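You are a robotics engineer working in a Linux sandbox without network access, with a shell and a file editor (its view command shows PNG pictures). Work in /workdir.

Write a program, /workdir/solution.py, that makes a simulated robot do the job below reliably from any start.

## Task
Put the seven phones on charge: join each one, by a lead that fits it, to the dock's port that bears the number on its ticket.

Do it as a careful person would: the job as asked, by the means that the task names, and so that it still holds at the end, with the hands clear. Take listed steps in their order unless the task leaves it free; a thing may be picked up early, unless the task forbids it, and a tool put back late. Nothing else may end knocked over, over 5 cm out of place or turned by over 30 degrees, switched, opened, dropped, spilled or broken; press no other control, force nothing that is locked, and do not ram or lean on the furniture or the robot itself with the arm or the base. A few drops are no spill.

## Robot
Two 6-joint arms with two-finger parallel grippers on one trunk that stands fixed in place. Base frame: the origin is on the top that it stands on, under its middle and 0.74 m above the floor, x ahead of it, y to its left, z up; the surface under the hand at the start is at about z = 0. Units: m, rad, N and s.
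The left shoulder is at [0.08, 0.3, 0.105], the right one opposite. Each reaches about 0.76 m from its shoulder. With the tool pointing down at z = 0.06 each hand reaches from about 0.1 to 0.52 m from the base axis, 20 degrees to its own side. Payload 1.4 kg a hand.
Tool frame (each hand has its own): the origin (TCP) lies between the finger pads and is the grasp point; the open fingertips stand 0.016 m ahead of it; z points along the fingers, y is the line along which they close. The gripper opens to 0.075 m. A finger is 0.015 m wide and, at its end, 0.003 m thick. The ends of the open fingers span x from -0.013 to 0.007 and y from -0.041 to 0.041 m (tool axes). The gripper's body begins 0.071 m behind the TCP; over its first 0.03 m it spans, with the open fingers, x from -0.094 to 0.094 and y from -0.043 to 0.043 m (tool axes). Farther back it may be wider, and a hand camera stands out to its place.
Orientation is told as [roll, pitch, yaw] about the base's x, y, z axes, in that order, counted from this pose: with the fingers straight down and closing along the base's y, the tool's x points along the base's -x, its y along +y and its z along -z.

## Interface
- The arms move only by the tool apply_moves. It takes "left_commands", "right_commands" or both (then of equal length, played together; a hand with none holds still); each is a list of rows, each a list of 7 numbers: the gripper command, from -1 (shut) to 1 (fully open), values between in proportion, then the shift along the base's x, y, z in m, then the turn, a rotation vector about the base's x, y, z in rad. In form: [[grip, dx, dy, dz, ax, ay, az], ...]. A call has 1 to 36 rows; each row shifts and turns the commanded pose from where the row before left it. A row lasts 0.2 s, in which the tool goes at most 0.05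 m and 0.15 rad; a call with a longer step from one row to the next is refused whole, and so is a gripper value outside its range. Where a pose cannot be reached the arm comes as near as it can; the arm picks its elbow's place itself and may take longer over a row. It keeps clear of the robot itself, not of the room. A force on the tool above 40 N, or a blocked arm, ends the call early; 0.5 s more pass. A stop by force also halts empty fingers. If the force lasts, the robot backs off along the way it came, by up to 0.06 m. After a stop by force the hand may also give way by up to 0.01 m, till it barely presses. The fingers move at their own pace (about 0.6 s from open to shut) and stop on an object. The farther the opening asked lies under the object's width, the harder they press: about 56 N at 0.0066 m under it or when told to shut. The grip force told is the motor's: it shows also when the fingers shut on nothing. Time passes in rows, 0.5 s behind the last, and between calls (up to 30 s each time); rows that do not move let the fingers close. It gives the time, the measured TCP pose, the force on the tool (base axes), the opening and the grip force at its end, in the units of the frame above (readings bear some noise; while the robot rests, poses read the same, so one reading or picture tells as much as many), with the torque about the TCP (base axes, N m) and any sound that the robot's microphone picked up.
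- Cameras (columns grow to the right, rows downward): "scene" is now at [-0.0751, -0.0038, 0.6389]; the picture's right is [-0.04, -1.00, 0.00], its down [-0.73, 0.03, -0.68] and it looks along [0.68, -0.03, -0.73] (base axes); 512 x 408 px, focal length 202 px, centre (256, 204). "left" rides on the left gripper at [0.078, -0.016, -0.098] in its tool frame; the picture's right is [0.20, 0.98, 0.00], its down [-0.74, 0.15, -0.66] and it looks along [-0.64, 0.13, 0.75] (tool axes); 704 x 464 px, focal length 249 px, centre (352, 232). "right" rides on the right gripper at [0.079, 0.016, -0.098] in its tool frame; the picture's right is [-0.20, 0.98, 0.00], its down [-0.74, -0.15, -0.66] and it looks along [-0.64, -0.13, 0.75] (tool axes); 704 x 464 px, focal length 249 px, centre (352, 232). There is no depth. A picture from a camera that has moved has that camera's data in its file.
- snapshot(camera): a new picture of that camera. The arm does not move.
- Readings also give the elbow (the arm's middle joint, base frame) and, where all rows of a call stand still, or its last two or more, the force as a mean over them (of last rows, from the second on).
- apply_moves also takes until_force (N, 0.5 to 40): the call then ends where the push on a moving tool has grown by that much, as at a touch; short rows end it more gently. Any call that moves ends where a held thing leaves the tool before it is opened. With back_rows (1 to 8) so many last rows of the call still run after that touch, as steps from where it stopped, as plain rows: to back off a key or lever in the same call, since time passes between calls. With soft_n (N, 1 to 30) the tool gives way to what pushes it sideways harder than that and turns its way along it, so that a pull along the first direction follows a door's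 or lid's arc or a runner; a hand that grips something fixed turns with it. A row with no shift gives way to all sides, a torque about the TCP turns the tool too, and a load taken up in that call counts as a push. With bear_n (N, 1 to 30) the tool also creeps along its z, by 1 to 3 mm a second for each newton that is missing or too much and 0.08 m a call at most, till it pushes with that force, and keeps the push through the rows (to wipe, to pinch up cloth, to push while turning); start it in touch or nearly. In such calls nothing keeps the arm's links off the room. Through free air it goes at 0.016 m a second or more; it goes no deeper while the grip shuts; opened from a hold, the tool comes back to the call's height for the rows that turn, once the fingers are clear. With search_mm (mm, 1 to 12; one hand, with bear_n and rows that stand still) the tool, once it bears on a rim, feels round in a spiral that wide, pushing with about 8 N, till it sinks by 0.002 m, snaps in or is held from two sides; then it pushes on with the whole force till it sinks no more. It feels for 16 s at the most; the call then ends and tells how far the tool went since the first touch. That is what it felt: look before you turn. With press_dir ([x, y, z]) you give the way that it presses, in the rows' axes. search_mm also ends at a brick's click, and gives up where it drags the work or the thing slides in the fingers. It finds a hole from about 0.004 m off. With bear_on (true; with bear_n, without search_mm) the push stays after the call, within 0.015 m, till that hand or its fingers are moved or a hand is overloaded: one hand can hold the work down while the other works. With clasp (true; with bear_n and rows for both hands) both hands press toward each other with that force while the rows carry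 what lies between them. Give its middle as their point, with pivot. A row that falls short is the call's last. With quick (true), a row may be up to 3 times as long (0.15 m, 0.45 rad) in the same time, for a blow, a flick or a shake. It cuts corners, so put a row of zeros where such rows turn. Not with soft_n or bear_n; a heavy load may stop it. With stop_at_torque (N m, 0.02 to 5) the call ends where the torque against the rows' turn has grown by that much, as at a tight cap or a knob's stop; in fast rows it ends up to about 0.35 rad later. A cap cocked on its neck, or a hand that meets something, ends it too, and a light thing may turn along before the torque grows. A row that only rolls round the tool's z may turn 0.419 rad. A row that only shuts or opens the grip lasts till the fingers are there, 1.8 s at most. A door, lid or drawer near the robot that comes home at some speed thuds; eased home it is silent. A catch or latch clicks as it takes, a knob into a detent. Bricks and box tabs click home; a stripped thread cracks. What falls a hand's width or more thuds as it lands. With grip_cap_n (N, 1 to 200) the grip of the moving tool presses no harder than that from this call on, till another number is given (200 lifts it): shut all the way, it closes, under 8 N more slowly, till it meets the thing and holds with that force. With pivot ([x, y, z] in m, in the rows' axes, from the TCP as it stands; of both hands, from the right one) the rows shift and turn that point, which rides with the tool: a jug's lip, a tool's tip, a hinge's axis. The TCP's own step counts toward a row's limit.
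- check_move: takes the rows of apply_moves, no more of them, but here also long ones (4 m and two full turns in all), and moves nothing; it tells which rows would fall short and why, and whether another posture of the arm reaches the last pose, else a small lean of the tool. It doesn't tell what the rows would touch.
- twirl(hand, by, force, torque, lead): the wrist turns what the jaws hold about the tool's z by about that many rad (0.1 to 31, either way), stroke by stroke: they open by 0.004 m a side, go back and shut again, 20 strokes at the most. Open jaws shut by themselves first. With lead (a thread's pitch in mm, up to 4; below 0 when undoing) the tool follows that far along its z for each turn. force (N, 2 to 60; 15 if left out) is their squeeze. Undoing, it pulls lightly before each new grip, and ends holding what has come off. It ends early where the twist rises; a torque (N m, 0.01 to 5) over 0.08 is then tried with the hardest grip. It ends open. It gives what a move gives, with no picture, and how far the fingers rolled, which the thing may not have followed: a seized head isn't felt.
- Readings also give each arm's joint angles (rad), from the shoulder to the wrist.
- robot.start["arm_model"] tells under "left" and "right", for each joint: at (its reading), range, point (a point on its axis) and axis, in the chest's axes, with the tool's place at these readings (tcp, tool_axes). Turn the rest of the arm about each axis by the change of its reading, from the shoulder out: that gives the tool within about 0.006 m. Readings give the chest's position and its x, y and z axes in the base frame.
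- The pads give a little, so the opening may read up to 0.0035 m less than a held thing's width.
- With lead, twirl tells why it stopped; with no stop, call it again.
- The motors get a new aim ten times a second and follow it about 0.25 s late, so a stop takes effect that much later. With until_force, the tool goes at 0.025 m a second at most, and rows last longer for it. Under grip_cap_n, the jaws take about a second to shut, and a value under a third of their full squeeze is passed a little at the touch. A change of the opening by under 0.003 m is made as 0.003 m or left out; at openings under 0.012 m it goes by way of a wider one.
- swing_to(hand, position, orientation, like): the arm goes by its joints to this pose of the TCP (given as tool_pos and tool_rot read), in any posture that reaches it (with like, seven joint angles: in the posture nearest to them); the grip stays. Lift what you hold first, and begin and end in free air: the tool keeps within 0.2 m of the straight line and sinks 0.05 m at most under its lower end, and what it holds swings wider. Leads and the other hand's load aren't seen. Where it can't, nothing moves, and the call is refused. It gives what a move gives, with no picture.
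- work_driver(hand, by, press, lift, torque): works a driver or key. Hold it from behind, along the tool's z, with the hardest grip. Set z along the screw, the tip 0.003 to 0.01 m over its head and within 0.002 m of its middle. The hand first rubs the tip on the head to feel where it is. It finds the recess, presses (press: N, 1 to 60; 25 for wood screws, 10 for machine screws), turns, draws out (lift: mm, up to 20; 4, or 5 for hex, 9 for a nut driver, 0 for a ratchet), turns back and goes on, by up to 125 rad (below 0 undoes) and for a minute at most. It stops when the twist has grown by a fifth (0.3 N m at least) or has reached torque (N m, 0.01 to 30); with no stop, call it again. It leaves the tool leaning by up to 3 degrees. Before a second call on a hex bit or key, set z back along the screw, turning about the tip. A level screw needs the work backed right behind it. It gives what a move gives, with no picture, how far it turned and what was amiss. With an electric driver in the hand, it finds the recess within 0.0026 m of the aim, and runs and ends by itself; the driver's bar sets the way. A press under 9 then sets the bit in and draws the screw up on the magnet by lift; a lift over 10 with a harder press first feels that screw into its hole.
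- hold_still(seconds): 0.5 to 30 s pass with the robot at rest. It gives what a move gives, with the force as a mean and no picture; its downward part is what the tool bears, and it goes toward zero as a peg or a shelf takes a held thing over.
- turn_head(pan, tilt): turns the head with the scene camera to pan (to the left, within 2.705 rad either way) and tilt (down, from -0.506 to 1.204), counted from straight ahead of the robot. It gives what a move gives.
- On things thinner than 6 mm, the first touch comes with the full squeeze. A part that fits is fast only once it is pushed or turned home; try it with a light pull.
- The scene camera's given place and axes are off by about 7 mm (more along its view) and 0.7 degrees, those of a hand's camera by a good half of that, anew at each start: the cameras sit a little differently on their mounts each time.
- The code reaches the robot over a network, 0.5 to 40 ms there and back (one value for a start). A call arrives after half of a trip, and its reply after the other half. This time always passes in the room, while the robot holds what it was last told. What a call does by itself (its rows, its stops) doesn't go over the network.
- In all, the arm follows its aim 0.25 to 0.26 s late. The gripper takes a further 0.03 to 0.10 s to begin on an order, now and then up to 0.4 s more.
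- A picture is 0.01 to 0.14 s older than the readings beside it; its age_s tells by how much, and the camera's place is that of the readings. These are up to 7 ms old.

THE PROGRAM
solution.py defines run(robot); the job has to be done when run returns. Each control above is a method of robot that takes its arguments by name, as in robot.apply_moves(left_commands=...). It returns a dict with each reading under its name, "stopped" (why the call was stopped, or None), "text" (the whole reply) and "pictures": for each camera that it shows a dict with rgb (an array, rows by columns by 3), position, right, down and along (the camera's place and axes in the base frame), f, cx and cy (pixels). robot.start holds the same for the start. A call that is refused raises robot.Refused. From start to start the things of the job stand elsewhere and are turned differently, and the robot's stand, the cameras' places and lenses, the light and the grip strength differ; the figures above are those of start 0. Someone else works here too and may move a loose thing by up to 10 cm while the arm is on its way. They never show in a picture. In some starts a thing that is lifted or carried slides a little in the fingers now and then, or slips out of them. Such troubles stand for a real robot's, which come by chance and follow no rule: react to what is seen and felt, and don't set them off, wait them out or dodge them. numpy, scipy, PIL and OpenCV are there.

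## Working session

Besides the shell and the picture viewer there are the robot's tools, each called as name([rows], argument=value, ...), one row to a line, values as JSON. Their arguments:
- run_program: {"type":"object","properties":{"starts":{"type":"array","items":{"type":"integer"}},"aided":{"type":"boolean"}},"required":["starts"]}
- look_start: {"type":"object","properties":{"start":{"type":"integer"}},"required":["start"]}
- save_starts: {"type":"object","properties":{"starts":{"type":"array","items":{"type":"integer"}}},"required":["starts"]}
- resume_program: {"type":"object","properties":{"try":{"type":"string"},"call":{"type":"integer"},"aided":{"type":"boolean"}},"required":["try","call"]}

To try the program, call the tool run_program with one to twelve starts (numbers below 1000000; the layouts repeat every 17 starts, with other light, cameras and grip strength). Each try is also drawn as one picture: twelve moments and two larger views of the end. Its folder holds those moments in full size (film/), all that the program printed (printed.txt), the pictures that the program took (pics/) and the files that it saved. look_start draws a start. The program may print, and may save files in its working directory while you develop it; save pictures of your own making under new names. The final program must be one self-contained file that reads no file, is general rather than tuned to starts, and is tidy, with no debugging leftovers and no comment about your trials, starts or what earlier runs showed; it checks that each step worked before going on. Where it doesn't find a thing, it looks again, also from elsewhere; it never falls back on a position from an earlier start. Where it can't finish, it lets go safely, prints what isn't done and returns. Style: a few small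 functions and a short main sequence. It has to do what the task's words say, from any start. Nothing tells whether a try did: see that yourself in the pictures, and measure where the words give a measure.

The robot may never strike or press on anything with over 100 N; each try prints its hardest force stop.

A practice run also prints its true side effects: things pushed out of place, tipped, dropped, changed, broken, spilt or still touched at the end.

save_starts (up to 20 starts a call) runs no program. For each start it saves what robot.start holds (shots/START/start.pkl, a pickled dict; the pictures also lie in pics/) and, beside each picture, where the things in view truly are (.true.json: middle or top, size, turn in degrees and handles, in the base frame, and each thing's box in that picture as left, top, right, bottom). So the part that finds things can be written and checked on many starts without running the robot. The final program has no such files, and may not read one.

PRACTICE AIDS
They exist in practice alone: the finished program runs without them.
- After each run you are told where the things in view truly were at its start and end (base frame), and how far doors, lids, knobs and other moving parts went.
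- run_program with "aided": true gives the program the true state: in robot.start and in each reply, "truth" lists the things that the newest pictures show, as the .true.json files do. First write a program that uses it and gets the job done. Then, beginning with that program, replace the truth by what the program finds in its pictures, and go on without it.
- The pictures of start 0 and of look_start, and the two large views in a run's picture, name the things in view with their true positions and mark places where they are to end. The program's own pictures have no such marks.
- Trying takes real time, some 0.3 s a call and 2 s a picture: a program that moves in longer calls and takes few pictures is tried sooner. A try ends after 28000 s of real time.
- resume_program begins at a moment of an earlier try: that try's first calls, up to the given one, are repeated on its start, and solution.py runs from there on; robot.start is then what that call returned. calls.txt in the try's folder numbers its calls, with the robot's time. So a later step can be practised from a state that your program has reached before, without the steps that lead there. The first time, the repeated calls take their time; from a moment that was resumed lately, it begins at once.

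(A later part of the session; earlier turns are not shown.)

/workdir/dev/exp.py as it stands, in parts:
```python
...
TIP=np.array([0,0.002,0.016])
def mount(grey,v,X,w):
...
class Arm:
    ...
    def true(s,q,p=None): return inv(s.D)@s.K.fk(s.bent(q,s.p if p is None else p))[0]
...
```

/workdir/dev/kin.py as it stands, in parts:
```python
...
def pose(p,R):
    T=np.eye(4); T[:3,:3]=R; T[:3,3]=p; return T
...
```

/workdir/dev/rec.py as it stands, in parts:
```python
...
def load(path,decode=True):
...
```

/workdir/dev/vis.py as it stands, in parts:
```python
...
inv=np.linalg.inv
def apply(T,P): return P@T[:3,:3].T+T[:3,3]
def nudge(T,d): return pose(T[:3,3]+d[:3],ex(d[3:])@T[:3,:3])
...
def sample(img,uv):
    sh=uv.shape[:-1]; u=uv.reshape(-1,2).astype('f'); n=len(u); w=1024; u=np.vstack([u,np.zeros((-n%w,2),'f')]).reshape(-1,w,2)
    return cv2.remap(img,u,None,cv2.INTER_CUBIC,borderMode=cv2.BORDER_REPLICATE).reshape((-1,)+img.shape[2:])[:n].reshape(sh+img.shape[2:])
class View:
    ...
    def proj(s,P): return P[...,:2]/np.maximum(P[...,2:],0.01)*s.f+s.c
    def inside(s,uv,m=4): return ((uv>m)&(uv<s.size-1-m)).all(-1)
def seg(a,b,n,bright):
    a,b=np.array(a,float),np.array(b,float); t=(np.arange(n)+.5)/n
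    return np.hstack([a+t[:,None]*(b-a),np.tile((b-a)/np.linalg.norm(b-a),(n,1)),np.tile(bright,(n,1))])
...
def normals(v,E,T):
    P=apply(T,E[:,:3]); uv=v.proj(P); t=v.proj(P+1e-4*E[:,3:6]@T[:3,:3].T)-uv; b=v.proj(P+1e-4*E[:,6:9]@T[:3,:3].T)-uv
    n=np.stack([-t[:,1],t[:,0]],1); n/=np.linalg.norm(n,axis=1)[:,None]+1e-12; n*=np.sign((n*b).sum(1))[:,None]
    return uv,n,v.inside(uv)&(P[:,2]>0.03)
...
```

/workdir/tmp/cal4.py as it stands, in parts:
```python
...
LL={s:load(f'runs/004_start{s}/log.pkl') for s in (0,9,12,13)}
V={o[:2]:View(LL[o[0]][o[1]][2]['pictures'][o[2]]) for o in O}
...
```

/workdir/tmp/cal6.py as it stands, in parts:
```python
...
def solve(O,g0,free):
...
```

View /workdir/tmp/a.png

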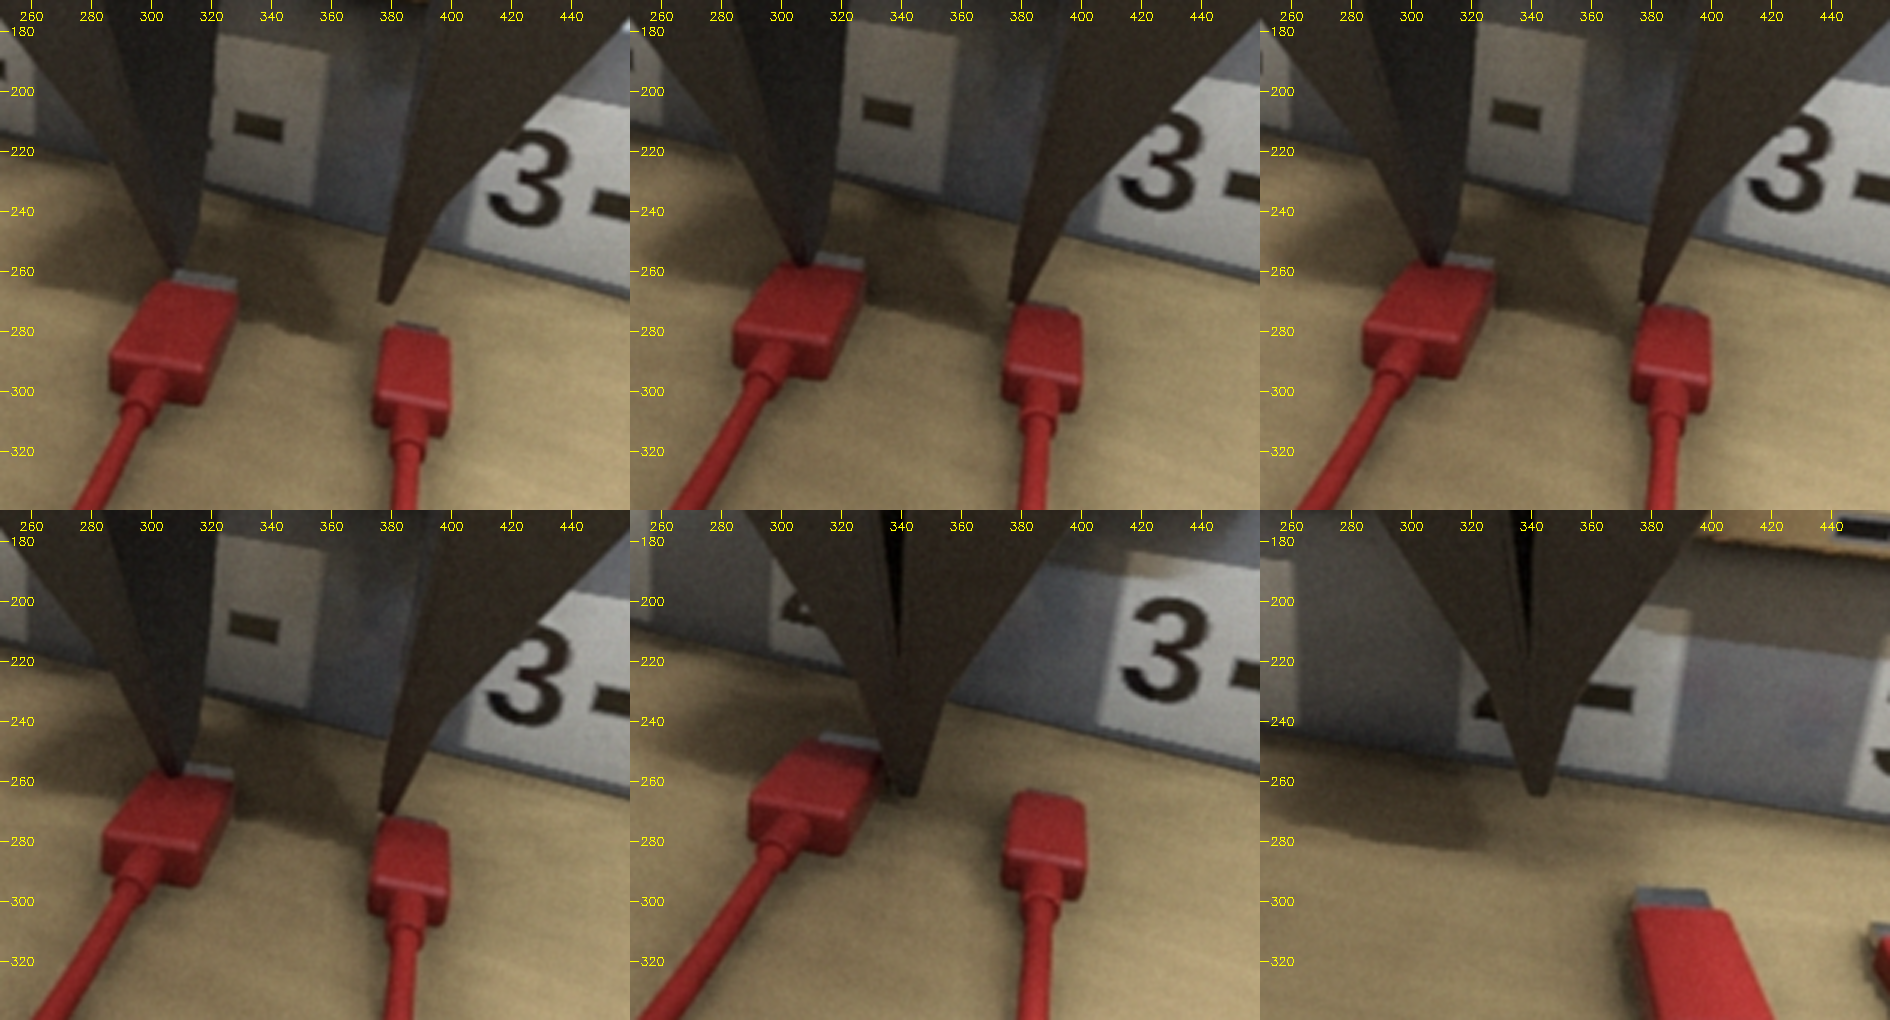

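save_starts(starts=[17,18,19,20,21,22,23,24,25,26,27,28,29,30,31,32,33,34,35,36])

```text
shots/17: start.pkl, pics/000_scene.true.json, pics/000_right.true.json, pics/000_left.true.json
shots/18: start.pkl, pics/000_scene.true.json, pics/000_right.true.json, pics/000_left.true.json
shots/19: start.pkl, pics/000_scene.true.json, pics/000_right.true.json, pics/000_left.true.json
shots/20: start.pkl, pics/000_scene.true.json, pics/000_right.true.json, pics/000_left.true.json
shots/21: start.pkl, pics/000_scene.true.json, pics/000_right.true.json, pics/000_left.true.json
shots/22: start.pkl, pics/000_scene.true.json, pics/000_right.true.json, pics/000_left.true.json
shots/23: start.pkl, pics/000_scene.true.json, pics/000_right.true.json, pics/000_left.true.json
shots/24: start.pkl, pics/000_scene.true.json, pics/000_right.true.json, pics/000_left.true.json
shots/25: start.pkl, pics/000_scene.true.json, pics/000_right.true.json, pics/000_left.true.json
shots/26: start.pkl, pics/000_scene.true.json, pics/000_right.true.json, pics/000_left.true.json
shots/27: start.pkl, pics/000_scene.true.json, pics/000_right.true.json, pics/000_left.true.json
shots/28: start.pkl, pics/000_scene.true.json, pics/000_right.true.json, pics/000_left.true.json
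shots/29: start.pkl, pics/000_scene.true.json, pics/000_right.true.json, pics/000_left.true.json
shots/30: start.pkl, pics/000_scene.true.json, pics/000_right.true.json, pics/000_left.true.json
shots/31: start.pkl, pics/000_scene.true.json, pics/000_right.true.json, pics/000_left.true.json
shots/32: start.pkl, pics/000_scene.true.json, pics/000_right.true.json, pics/000_left.true.json
shots/33: start.pkl, pics/000_scene.true.json, pics/000_right.true.json, pics/000_left.true.json
shots/34: start.pkl, pics/000_scene.true.json, pics/000_right.true.json, pics/000_left.true.json
shots/35: start.pkl, pics/000_scene.true.json, pics/000_right.true.json, pics/000_left.true.json
shots/36: start.pkl, pics/000_scene.true.json, pics/000_right.true.json, pics/000_left.true.json
```

```bash
cd /workdir && cat > tmp/tips2.py <<'E'
import sys; sys.path.insert(0,'dev')
import exp; from exp import *; from rec import load
np.set_printoptions(precision=2)
for th in (0.001,0.002,0.003):
  exp.TIP[1]=th; print(th)
  for s in (0,9,12,13):
    L=load(f'runs/004_start{s}/log.pkl'); st=L[0][2]
    for h,ii,jj in (('left',(0,5,8,11),(17,26,29,32)),('right',(0,6,9,12),(18,27,30,33))):
        vs=[View(L[i][2]['pictures'][h]) for i in ii]; ws=[View(L[i][2]['pictures'][h]) for i in jj]; X=inv(Kin(st,h).T0)@vs[0].read
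        w0=L[4][2][h+'_grip_width']; w1=L[28][2][h+'_grip_width']
        A=mount(np.max([v.grey for v in vs],0),vs[0],X,w0); B=mount(np.max([v.grey for v in ws[1:]],0),vs[0],X,w1)
        print('  ',s,h,w0,w1,L[16][2][h+'_grip_width'],(A-X)[:3,3]*1000,(B-A)[:3,3]*1000)
E
python3 tmp/tips2.py
cat > tmp/col.py <<'E'
import pickle, numpy as np, cv2, json
im=np.full((700,1400,3),255,'u1'); col={'white':(200,200,200),'red':(0,0,255),'grey':(120,90,90),'blue':(255,0,0),'black':(0,0,0),'yellow':(0,200,200),'green':(0,200,0)}
D={}
for s in range(37):
    st=pickle.load(open(f'shots/{s}/start.pkl','rb'))
    for h in ('left','right'):
        rgb=st['pictures'][h]['rgb'].astype('f')+8; tab=np.median(rgb[10:120,250:450].reshape(-1,3),0); D.setdefault('table',[]).append(np.r_[np.log(tab[[0,2]]/tab[1]),tab[1]])
        for t in json.load(open(f'shots/{s}/pics/000_{h}.true.json'))['things']:
            if 'plug' in t['name'] and 'box' in t and 0<t['box'][0] and t['box'][1]>0 and t['box'][2]<704:
                l,tp,r,b=t['box']; u,v=(l+r)//2,(tp+b)//2-2; c=np.median(rgb[v-2:v+3,u-2:u+3].reshape(-1,3),0); loc=np.median(rgb[max(tp-15,0):b+5,max(l-25,0):r+25,1])
                f=np.r_[np.log(c/tab)[[0,2]]-np.log(c/tab)[1],np.log(c[1]/loc)]; n=t['name'].split()[0]; D.setdefault(n,[]).append(f)
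                cv2.circle(im,(int(350+f[0]*200),int(400-f[1]*250)),2,col[n],-1); cv2.circle(im,(int(1150+f[2]*250),int(400-f[1]*250)),2,col[n],-1)
cv2.drawMarker(im,(350,400),(0,0,0)); cv2.drawMarker(im,(1150,400),(0,0,0)); cv2.imwrite('tmp/a.png',im)
for n,v in D.items(): print(n,len(v),np.percentile(v,[5,50,95],0).round(2).tolist())
E
python3 tmp/col.py
```

```text
0.001
   0 left 0.0749 0.0299 0.0302 [-11.15  -2.77   8.26] [-1.68  0.53  2.71]
   0 right 0.0749 0.0299 0.0299 [-1.87  0.49  3.16] [-1.77 -0.38  2.34]
   9 left 0.075 0.03 0.0303 [-6.18 -2.16  4.53] [-1.27  0.25  2.31]
   9 right 0.075 0.03 0.0302 [-5.39 -0.57  5.87] [-1.49 -0.19  2.07]
   12 left 0.075 0.03 0.0307 [-0.27  2.01  1.37] [-1.94  0.25  2.66]
   12 right 0.075 0.03 0.0303 [-4.49  2.44  0.43] [-1.43 -0.31  2.23]
   13 left 0.075 0.0299 0.0299 [-7.46 -1.33  6.53] [-1.51  0.37  2.39]
   13 right 0.075 0.0299 0.0299 [-10.79   0.43  10.53] [-1.97 -0.43  2.51]
0.002
   0 left 0.0749 0.0299 0.0302 [-9.43 -3.26  5.58] [ 0.74 -0.12 -1.04]
   0 right 0.0749 0.0299 0.0299 [0.05 0.93 0.26] [ 0.93  0.22 -1.54]
   9 left 0.075 0.03 0.0303 [-4.33 -2.62  1.74] [ 1.25 -0.38 -1.47]
   9 right 0.075 0.03 0.0302 [-3.44 -0.14  3.06] [ 1.14  0.34 -1.86]
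   12 left 0.075 0.03 0.0307 [ 1.77  1.65 -1.55] [ 0.82 -0.26 -1.3 ]
   12 right 0.075 0.03 0.0303 [-2.51  2.95 -2.58] [ 1.01  0.27 -1.62]
   13 left 0.075 0.0299 0.0299 [-5.63 -1.77  3.75] [ 1.03 -0.27 -1.46]
   13 right 0.075 0.0299 0.0299 [-9.1   0.85  7.85] [ 0.37  0.11 -1.04]
0.003
   0 left 0.0749 0.0299 0.0302 [-7.6  -3.77  2.8 ] [ 3.07 -0.78 -4.67]
   0 right 0.0749 0.0299 0.0299 [ 2.06  1.4  -2.64] [ 3.66  0.81 -5.51]
   9 left 0.075 0.03 0.0303 [-2.45 -3.09 -1.1 ] [ 3.87 -1.06 -5.49]
   9 right 0.075 0.03 0.0302 [-1.52  0.24  0.22] [ 3.72  0.88 -5.65]
   12 left 0.075 0.03 0.0307 [ 3.81  1.27 -4.48] [ 3.62 -0.79 -5.22]
   12 right 0.075 0.03 0.0303 [-0.64  3.41 -5.5 ] [ 3.64  0.98 -5.71]
   13 left 0.075 0.0299 0.0299 [-3.79 -2.23  0.97] [ 3.6  -0.89 -5.31]
   13 right 0.075 0.0299 0.0299 [-7.29  1.28  5.12] [ 2.75  0.73 -4.72]
table 74 [[0.13, -0.39, 126.3], [0.17, -0.33, 154.5], [0.23, -0.3, 177.4]]
red 52 [[0.61, 0.22, -0.76], [0.78, 0.25, -0.7], [0.83, 0.28, -0.51]]
grey 40 [[-0.26, 0.31, -0.53], [-0.21, 0.35, 0.02], [-0.18, 0.36, 0.06]]
yellow 25 [[-0.01, -0.95, 0.17], [-0.0, -0.73, 0.2], [0.01, -0.58, 0.24]]
white 42 [[-0.22, 0.27, 0.33], [-0.17, 0.3, 0.4], [-0.16, 0.31, 0.45]]
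blue 16 [[-0.73, 0.87, -0.48], [-0.66, 0.9, -0.46], [-0.6, 0.92, -0.36]]
black 36 [[-0.2, 0.3, -1.02], [-0.17, 0.33, -0.96], [-0.15, 0.36, -0.73]]
```

View /workdir/tmp/a.png

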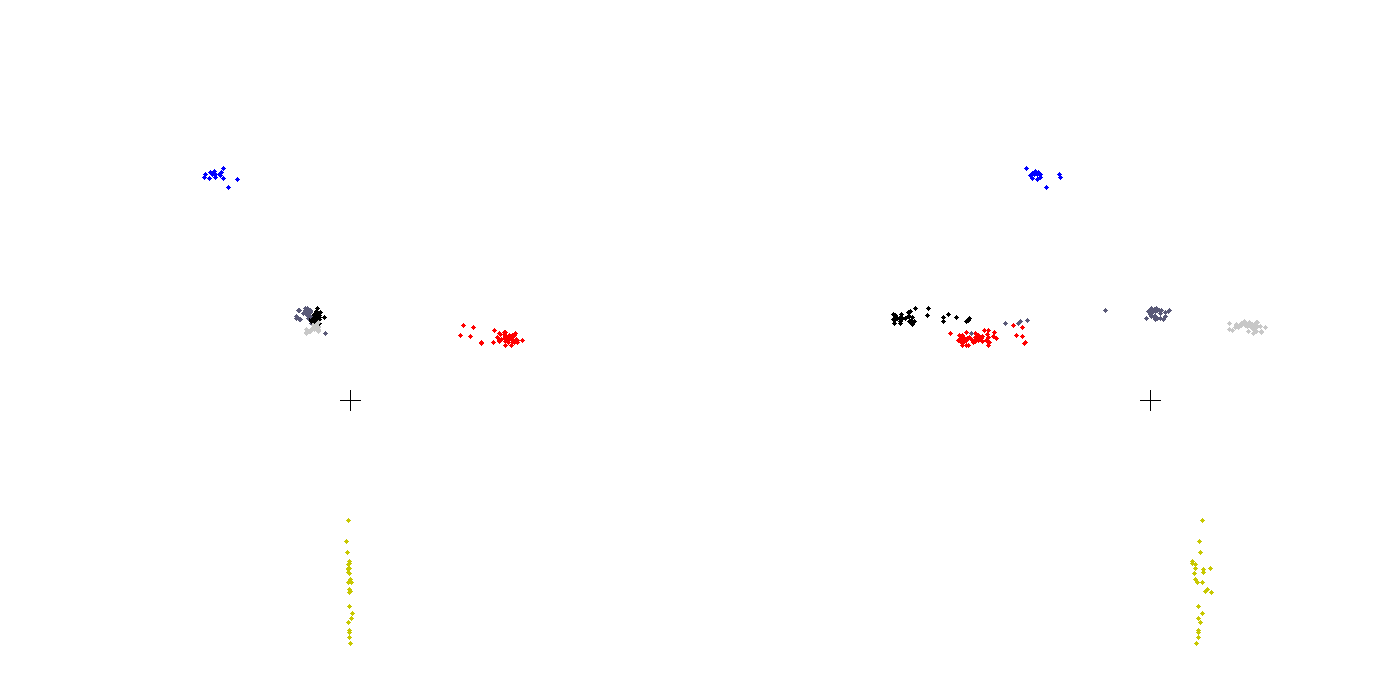

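```bash
cd /workdir && sed -i 's/^TIP=.*/TIP=np.array([0.003,0.0016,0.0145])/' dev/exp.py && cat >> dev/exp.py <<'E'
BODY={'wide':(0.024,0.016,0.008),'slim':(0.021,0.012,0.007),'round':(0.021,0.009,0.009)}; FULL={'wide':.035,'slim':.028,'round':.032}
def box_edges(size,eye,top_only=False):
    """origin: middle of the body's front face, x forward"""
    half=np.array(size)/2; mid=np.array([-half[0],0,0]); E=[]
    for a in range(3):
        b,c=(a+1)%3,(a+2)%3
        for sb,sc in itertools.product((1,-1),repeat=2):
            o=np.zeros(3); o[b],o[c]=sb,sc; seen=(eye-mid)*o-half*np.abs(o)>0; top=o[2]>0
            if seen.sum()==1 and (top or not top_only) or top and seen.any():
                e=np.eye(3)[a]*(half[a]-0.001); E.append(seg(mid+o*half-e,mid+o*half+e,(14,10,5)[a],o*np.where(seen,-1,1) if seen.sum()==1 else o*[1,1,-1]))
    return np.vstack(E)
def colour_edges(img,uv,n,reach):
    s=np.arange(-reach-1,reach+1.01,0.5); pr=sample(img,uv[:,None]+s[None,:,None]*n[:,None])
    g=np.linalg.norm(pr[:,2:]-pr[:,:-2],axis=2); s=s[1:-1]; gm=g[:,1:-1]; peak=(gm>=g[:,2:])&(gm>=g[:,:-2])
    k=1+np.argmax(peak*np.sqrt(gm)*np.exp(-.7*(s[1:-1]/reach)**2),1); i=np.arange(len(k)); a,b,c=g[i,k-1],g[i,k],g[i,k+1]
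    return s[k]+.5*np.clip((a-c)/np.minimum(2*(a-2*b+c),-1e-6),-1,1), b*peak.any(1)/(np.linalg.norm(pr[i,k+1],axis=1)+25)
def fit_plug(v,size,M,sig,reaches=(6,4,3,2,1.5,1.5),top_only=False):
    """M: plug in the camera's frame"""
    img=cv2.GaussianBlur(v.rgb,(0,0),0.6); W=np.diag(np.array(sig)**-2.); d=np.zeros(6); place=lambda d: M@pose(d[:3],ex(d[3:]))
    for reach in reaches:
        E=box_edges(size,inv(place(d))[:3,3],top_only); uv,n,ok=normals(v,E,place(d)); r,q=colour_edges(img,uv,n,reach); w0=ok*np.clip((q-0.02)/0.06,0,1)
        Jm=np.stack([((v.proj(apply(place(d+1e-5*e),E[:,:3]))-uv)*n).sum(1)/1e-5 for e in np.eye(6)],1); st=np.zeros(6)
        for it in range(6):
            w=w0/(1+((r-Jm@st)/(0.4*reach))**2)**2/(0.3*reach)**2; st=np.linalg.solve(Jm.T@(w[:,None]*Jm)+W,Jm.T@(w*r)-W@d)
        d=d+st
    good=(np.abs(r-Jm@st)<0.7)&(w0>0.3)
    return place(d),good.mean()
def dock_from_truth(items):
    A=[];B=[]
    for v,tr in items:
        for t in tr:
            if 'plug' in t['name'] and 'box' in t:
                l,tp,r,b=t['box']
                if l<=0 or tp<=0 or r>=704 or b>=464: continue
                d=v.C[:3,:3]@np.r_[(np.array([352,232])-[(l+r)/2,(tp+b)/2])/v.f,1]; p=v.C[:3,3]+d*(t['centre'][2]-v.C[2,3])/d[2]; A.append(p[:2]); B.append(t['centre'][:2])
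    A,B=np.array(A),np.array(B); f=least_squares(lambda x:(A@ex([0,0,x[2]])[:2,:2].T+x[:2]-B).ravel(),[.46,0,0],loss='soft_l1',f_scale=.001)
    return pose((*f.x[:2],0),ex([0,0,f.x[2]])),f.fun.std()*1000,len(A)
E
cat > tmp/pl.py <<'E'
import sys; sys.path.insert(0,'dev'); sys.path.insert(0,'tmp')
from cal4 import *; from exp import *
np.set_printoptions(precision=2)
O,_=pickle.load(open('tmp/cal6.pkl','rb'))
for s in (0,9,12,13):
    OO=[o for o in O if o[0]==s and not (s==9 and o[1]==12)]
    for o in OO: V[o[:2]].C=nudge(o[3],np.array([0,0,.002,0,0,0]))
    D,e,n=dock_from_truth([(V[o[:2]],LL[s][o[1]][2]['truth']) for o in OO if o[3][2,3]>0.15]); print(s,D[:2,3]*1000,np.degrees(rv(D))[2],e,n)
    T={t['name']:t for l in LL[s] for t in l[2].get('truth',[]) if 'plug' in t['name']}
    for name,t in T.items():
        kind=name.split()[1]
        if s in(9,13) and name.split()[0] not in ('red','blue','yellow'): continue
        P=inv(D)@pose(t['centre'],ex([0,0,np.radians(t['yaw']+90)]))@pose((BODY[kind][0]-FULL[kind]/2,0,0),np.eye(3))
        vs=[V[o[:2]] for o in OO if np.linalg.norm(o[3][:3,3]-P[:3,3])<0.31 and V[o[:2]].inside(V[o[:2]].proj(apply(inv(V[o[:2]].C),P[:3,3])),20)]
        g=np.r_[np.zeros(4),BODY[kind]]; place=lambda g:P@pose(g[:3],ex([0,0,g[3]]))
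        for reach in (4,3,2,1.5,1.5):
            obs=[]
            for v in vs:
                M=inv(v.C)@place(g); eye=inv(M)[:3,3]; E=box_edges(g[4:],eye); uv,n,ok=normals(v,E,M); r,q=colour_edges(v.rgb,uv,n,reach); good=ok&(q>0.05)
                if good.mean()>0.5: obs.append((v,E[good,:3]/g[4:],(uv+r[:,None]*n)[good],n[good]))
            if len(obs)<3: break
            f=least_squares(lambda g:np.concatenate([((v.proj(apply(inv(v.C)@place(g),U*g[4:]))-uv)*n).sum(1) for v,U,uv,n in obs]),g,loss='cauchy',f_scale=0.5,x_scale=1e-3); g=f.x
        else: print('  ',name.ljust(18),len(obs),'at',place(g)[:3,3]*1000,'d',g[:2]*1000,'size',g[4:]*1000,np.median(np.abs(f.fun)).round(2))
E
python3 tmp/pl.py
```

```text
Traceback (most recent call last):
  File "/workdir/tmp/pl.py", line 8, in <module>
    D,e,n=dock_from_truth([(V[o[:2]],LL[s][o[1]][2]['truth']) for o in OO if o[3][2,3]>0.15]); print(s,D[:2,3]*1000,np.degrees(rv(D))[2],e,n)
          ~~~~~~~~~~~~~~~^^^^^^^^^^^^^^^^^^^^^^^^^^^^^^^^^^^^^^^^^^^^^^^^^^^^^^^^^^^^^^^^^^^^
  File "/workdir/dev/exp.py", line 92, in dock_from_truth
    A,B=np.array(A),np.array(B); f=least_squares(lambda x:(A@ex([0,0,x[2]])[:2,:2].T+x[:2]-B).ravel(),[.46,0,0],loss='soft_l1',f_scale=.001)
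                                   ~~~~~~~~~~~~~^^^^^^^^^^^^^^^^^^^^^^^^^^^^^^^^^^^^^^^^^^^^^^^^^^^^^^^^^^^^^^^^^^^^^^^^^^^^^^^^^^^^^^^^^^^^
  File "/workdir/dev/exp.py", line 92, in <lambda>
    A,B=np.array(A),np.array(B); f=least_squares(lambda x:(A@ex([0,0,x[2]])[:2,:2].T+x[:2]-B).ravel(),[.46,0,0],loss='soft_l1',f_scale=.001)
                                                           ~^~~~~~~~~~~~~~~~~~~~~~~~
ValueError: matmul: Input operand 1 has a mismatch in its core dimension 0, with gufunc signature (n?,k),(k,m?)->(n?,m?) (size 2 is different from 0)
```

```bash
cd /workdir && ls && ls dev tmp runs && cat dev/kin.py dev/rec.py dev/vis.py
```

```text
dev
pics
runs
shots
solution.py
start0
tmp
dev:
__pycache__
exp.py
kin.py
rec.py
vis.py

runs:
002_start1
003_start0
004_start0
004_start12
004_start13
004_start9
005_start0

tmp:
a.png
cal1.pkl
cal1.py
cal2.py
cal3.py
cal4.py
cal5.pkl
cal5.py
cal6.pkl
cal6.py
cal7.py
col.py
hand0.png
hand1.png
hand2.png
m.py
mont.py
mont2.py
pl.py
pnp.py
reach.py
scene0.png
scene1.png
scene2.png
tips.py
tips2.py
z.py
import numpy as np
from scipy.spatial.transform import Rotation as Rot
DOWN=np.diag([-1.,1,-1])
J=[0,1,3,4,5,6]
def pose(p,R):
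    T=np.eye(4); T[:3,:3]=R; T[:3,3]=p; return T
def rpy(p,e): return pose(p,Rot.from_euler('xyz',e).as_matrix()@DOWN)
def rv(R): return Rot.from_matrix(R[:3,:3]).as_rotvec()
def ex(v): return Rot.from_rotvec(v).as_matrix()
class Kin:
    def __init__(s,start,h):
        m=start['arm_model'][h]; c=np.array(start['chest position'])
        s.at=np.array(m['at'])[J]; s.rng=np.array(m['range'])[J]; s.pt=np.array(m['point'])[J]+c; s.ax=np.array(m['axis'])[J]
        s.ax/=np.linalg.norm(s.ax,axis=1)[:,None]
        s.T0=pose(np.array(m['tcp'])+c,Rot.from_matrix(np.array(m['tool_axes']).T).as_matrix())
    def fk(s,q):
        T=np.eye(4); P=[];A=[]
        for i in range(6):
            P.append(T[:3,:3]@s.pt[i]+T[:3,3]); A.append(T[:3,:3]@s.ax[i])
            R=ex(s.ax[i]*(q[i]-s.at[i])); T=T@pose(s.pt[i]-R@s.pt[i],R)
        T=T@s.T0; A=np.array(A)
        return T,np.vstack([np.cross(A,T[:3,3]-np.array(P)).T,A.T])
    def ik(s,T,q=None):
        q=s.at.copy() if q is None else np.array(q,float)
        for i in range(60):
            U,Jm=s.fk(q); e=np.r_[T[:3,3]-U[:3,3],rv(T[:3,:3]@U[:3,:3].T)]
            if np.abs(e).max()<1e-6: break
            d=np.linalg.solve(Jm.T@Jm+1e-5*np.eye(6),Jm.T@e); q+=d*min(1,0.3/np.abs(d).max())
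        return q,(min((q-s.rng[:,0]).min(),(s.rng[:,1]-q).min()) if np.abs(e).max()<1e-4 else -9)
import pickle, time, numpy as np
class Rec:
    """Wraps the robot and logs every call, without pixels."""
    def __init__(s,robot):
        s._r=robot; s.start=robot.start; s.Refused=robot.Refused; s._f=open('log.pkl','wb'); s.n=0
        s._dump('start',{},robot.start)
    def _dump(s,name,k,r):
        rr={a:b for a,b in r.items() if a!='pictures'}
        rr['pictures']={c:{a:b for a,b in p.items() if a!='rgb'} for c,p in r.get('pictures',{}).items()}
        import cv2
        for c,p in r.get('pictures',{}).items():
            rr['pictures'][c]['png']=cv2.imencode('.png',p['rgb'][...,::-1],[cv2.IMWRITE_PNG_COMPRESSION,1])[1]
        rr['wall']=time.time()
        pickle.dump((name,k,rr),s._f); s._f.flush()
    def __getattr__(s,name):
        def f(*a,**k):
            r=getattr(s._r,name)(*a,**k); s.n+=1; s._dump(name,k,r); s.last=r; return r
        return f
def load(path,decode=True):
    import cv2
    L=[]
    with open(path,'rb') as f:
        while True:
            try: L.append(pickle.load(f))
            except Exception: break
    if decode:
        for n,k,r in L:
            for c,p in r.get('pictures',{}).items():
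                if 'png' in p: p['rgb']=np.ascontiguousarray(cv2.imdecode(p.pop('png'),1)[...,::-1])
    return L
import numpy as np, cv2, itertools
from kin import *
inv=np.linalg.inv
def apply(T,P): return P@T[:3,:3].T+T[:3,3]
def nudge(T,d): return pose(T[:3,3]+d[:3],ex(d[3:])@T[:3,:3])
def diff(A,B): return np.r_[A[:3,3]-B[:3,3],rv(A[:3,:3]@B[:3,:3].T)]
def sample(img,uv):
    sh=uv.shape[:-1]; u=uv.reshape(-1,2).astype('f'); n=len(u); w=1024; u=np.vstack([u,np.zeros((-n%w,2),'f')]).reshape(-1,w,2)
    return cv2.remap(img,u,None,cv2.INTER_CUBIC,borderMode=cv2.BORDER_REPLICATE).reshape((-1,)+img.shape[2:])[:n].reshape(sh+img.shape[2:])
class View:
    def __init__(s,p,flip=True):
        g=-1 if flip else 1
        s.rgb=np.ascontiguousarray(p['rgb'][::g,::g]).astype('f'); s.f=p['f']; s.c=np.array([p['cx'],p['cy']])-.5
        s.read=pose(p['position'],Rot.from_matrix(np.array([g*p['right'],g*p['down'],p['along']]).T).as_matrix())
        s.grey=s.rgb.mean(2); s.size=np.array(s.grey.shape[::-1])
    def proj(s,P): return P[...,:2]/np.maximum(P[...,2:],0.01)*s.f+s.c
    def inside(s,uv,m=4): return ((uv>m)&(uv<s.size-1-m)).all(-1)
def seg(a,b,n,bright):
    a,b=np.array(a,float),np.array(b,float); t=(np.arange(n)+.5)/n
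    return np.hstack([a+t[:,None]*(b-a),np.tile((b-a)/np.linalg.norm(b-a),(n,1)),np.tile(bright,(n,1))])
def rect(y0,y1,z0,z1,ny,nz,s,x=0,m=0.001):
    return np.vstack([seg((x,y0+m,z0),(x,y1-m,z0),ny,(0,0,s)),seg((x,y0+m,z1),(x,y1-m,z1),ny,(0,0,-s)),seg((x,y0,z0+m),(x,y0,z1-m),nz,(0,s,0)),seg((x,y1,z0+m),(x,y1,z1-m),nz,(0,-s,0))])
G0=np.array([0.00715,0.003,0.0328,0.017,0.018,0.022]); PZ=0.02; PITCH=0.09
def dock_model(g=G0):
    w,h,a,b,z0,z1=g; E=[]
    for k in range(1,9):
        y=(4.5-k)*PITCH
        E+= [rect(y-w,y+w,PZ-h,PZ+h,6,3,-1),rect(y-b,y+a,PZ-z0,PZ+z1,10,8,1,m=0.002)]
    return np.vstack(E)
def normals(v,E,T):
    P=apply(T,E[:,:3]); uv=v.proj(P); t=v.proj(P+1e-4*E[:,3:6]@T[:3,:3].T)-uv; b=v.proj(P+1e-4*E[:,6:9]@T[:3,:3].T)-uv
    n=np.stack([-t[:,1],t[:,0]],1); n/=np.linalg.norm(n,axis=1)[:,None]+1e-12; n*=np.sign((n*b).sum(1))[:,None]
    return uv,n,v.inside(uv)&(P[:,2]>0.03)
def find_edges(img,uv,n,reach):
    s=np.arange(-reach-1,reach+1.01,0.5); pr=sample(img,uv[:,None]+s[None,:,None]*n[:,None])
    g=pr[:,2:]-pr[:,:-2]; s=s[1:-1]
    k=1+np.argmax((g*np.exp(-.3*(s/reach)**2))[:,1:-1],1); i=np.arange(len(k)); a,b,c=g[i,k-1],g[i,k],g[i,k+1]
    return s[k]+.5*np.clip((a-c)/np.minimum(2*(a-2*b+c),-1e-6),-1,1), b/(pr[i,k+1]+15)
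def coarse(v,E,C,span=0.11):
    """C: camera in the dock's frame"""
    lg=cv2.GaussianBlur(np.log(v.grey+15),(0,0),2.0); G=np.dstack(np.gradient(lg)[::-1]); G=G/(np.linalg.norm(G,axis=2,keepdims=True)+0.02)
    uv,n,ok=normals(v,E,inv(C)); P=apply(inv(C),E[ok,:3])[::2]; n=n[ok][::2]
    a=np.arange(-span,span+1e-6,0.012); H=ex(np.array(list(itertools.product(a,a,a[::2]))))
    U=np.rint(v.proj(np.einsum('hij,nj->hni',H,P))).astype(int); U=np.clip(U,0,v.size-1)
    sc=(G[U[...,1],U[...,0]]*n).sum((1,2))/len(n); k=sc.argmax()
    return C@pose(0,H[k].T),sc[k]
def fit(v,E,C,sig=(0.02,0.1),reaches=(6,5,4,3,2,1.5,1.5)):
    img=cv2.GaussianBlur(v.grey,(0,0),0.7); C0=C; W=np.diag(np.repeat(sig,3)**-2.)
    for reach in reaches:
        uv,n,ok=normals(v,E,inv(C)); uv,n,P=uv[ok],n[ok],E[ok,:3]
        r,q=find_edges(img,uv,n,reach); w0=np.clip((q-0.015)/0.05,0,1)
        Jm=np.stack([((v.proj(apply(inv(nudge(C,1e-5*e)),P))-uv)*n).sum(1)/1e-5 for e in np.eye(6)],1)
        d=np.zeros(6)
        for it in range(6):
            w=w0/(1+((r-Jm@d)/(0.3*reach))**2)**2/(0.2*reach)**2
            A=Jm.T@(w[:,None]*Jm)+W; d=np.linalg.solve(A,Jm.T@(w*r)-W@diff(C,C0))
        C=nudge(C,d)
    e=r-Jm@d; good=(np.abs(e)<0.7)&(w0>0.3)
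    return C,dict(n=good.sum(),of=len(e),rms=e[good].std(),idx=np.nonzero(ok)[0][good],uv=(uv+r[:,None]*n)[good],nrm=n[good],cov=inv(A))
```

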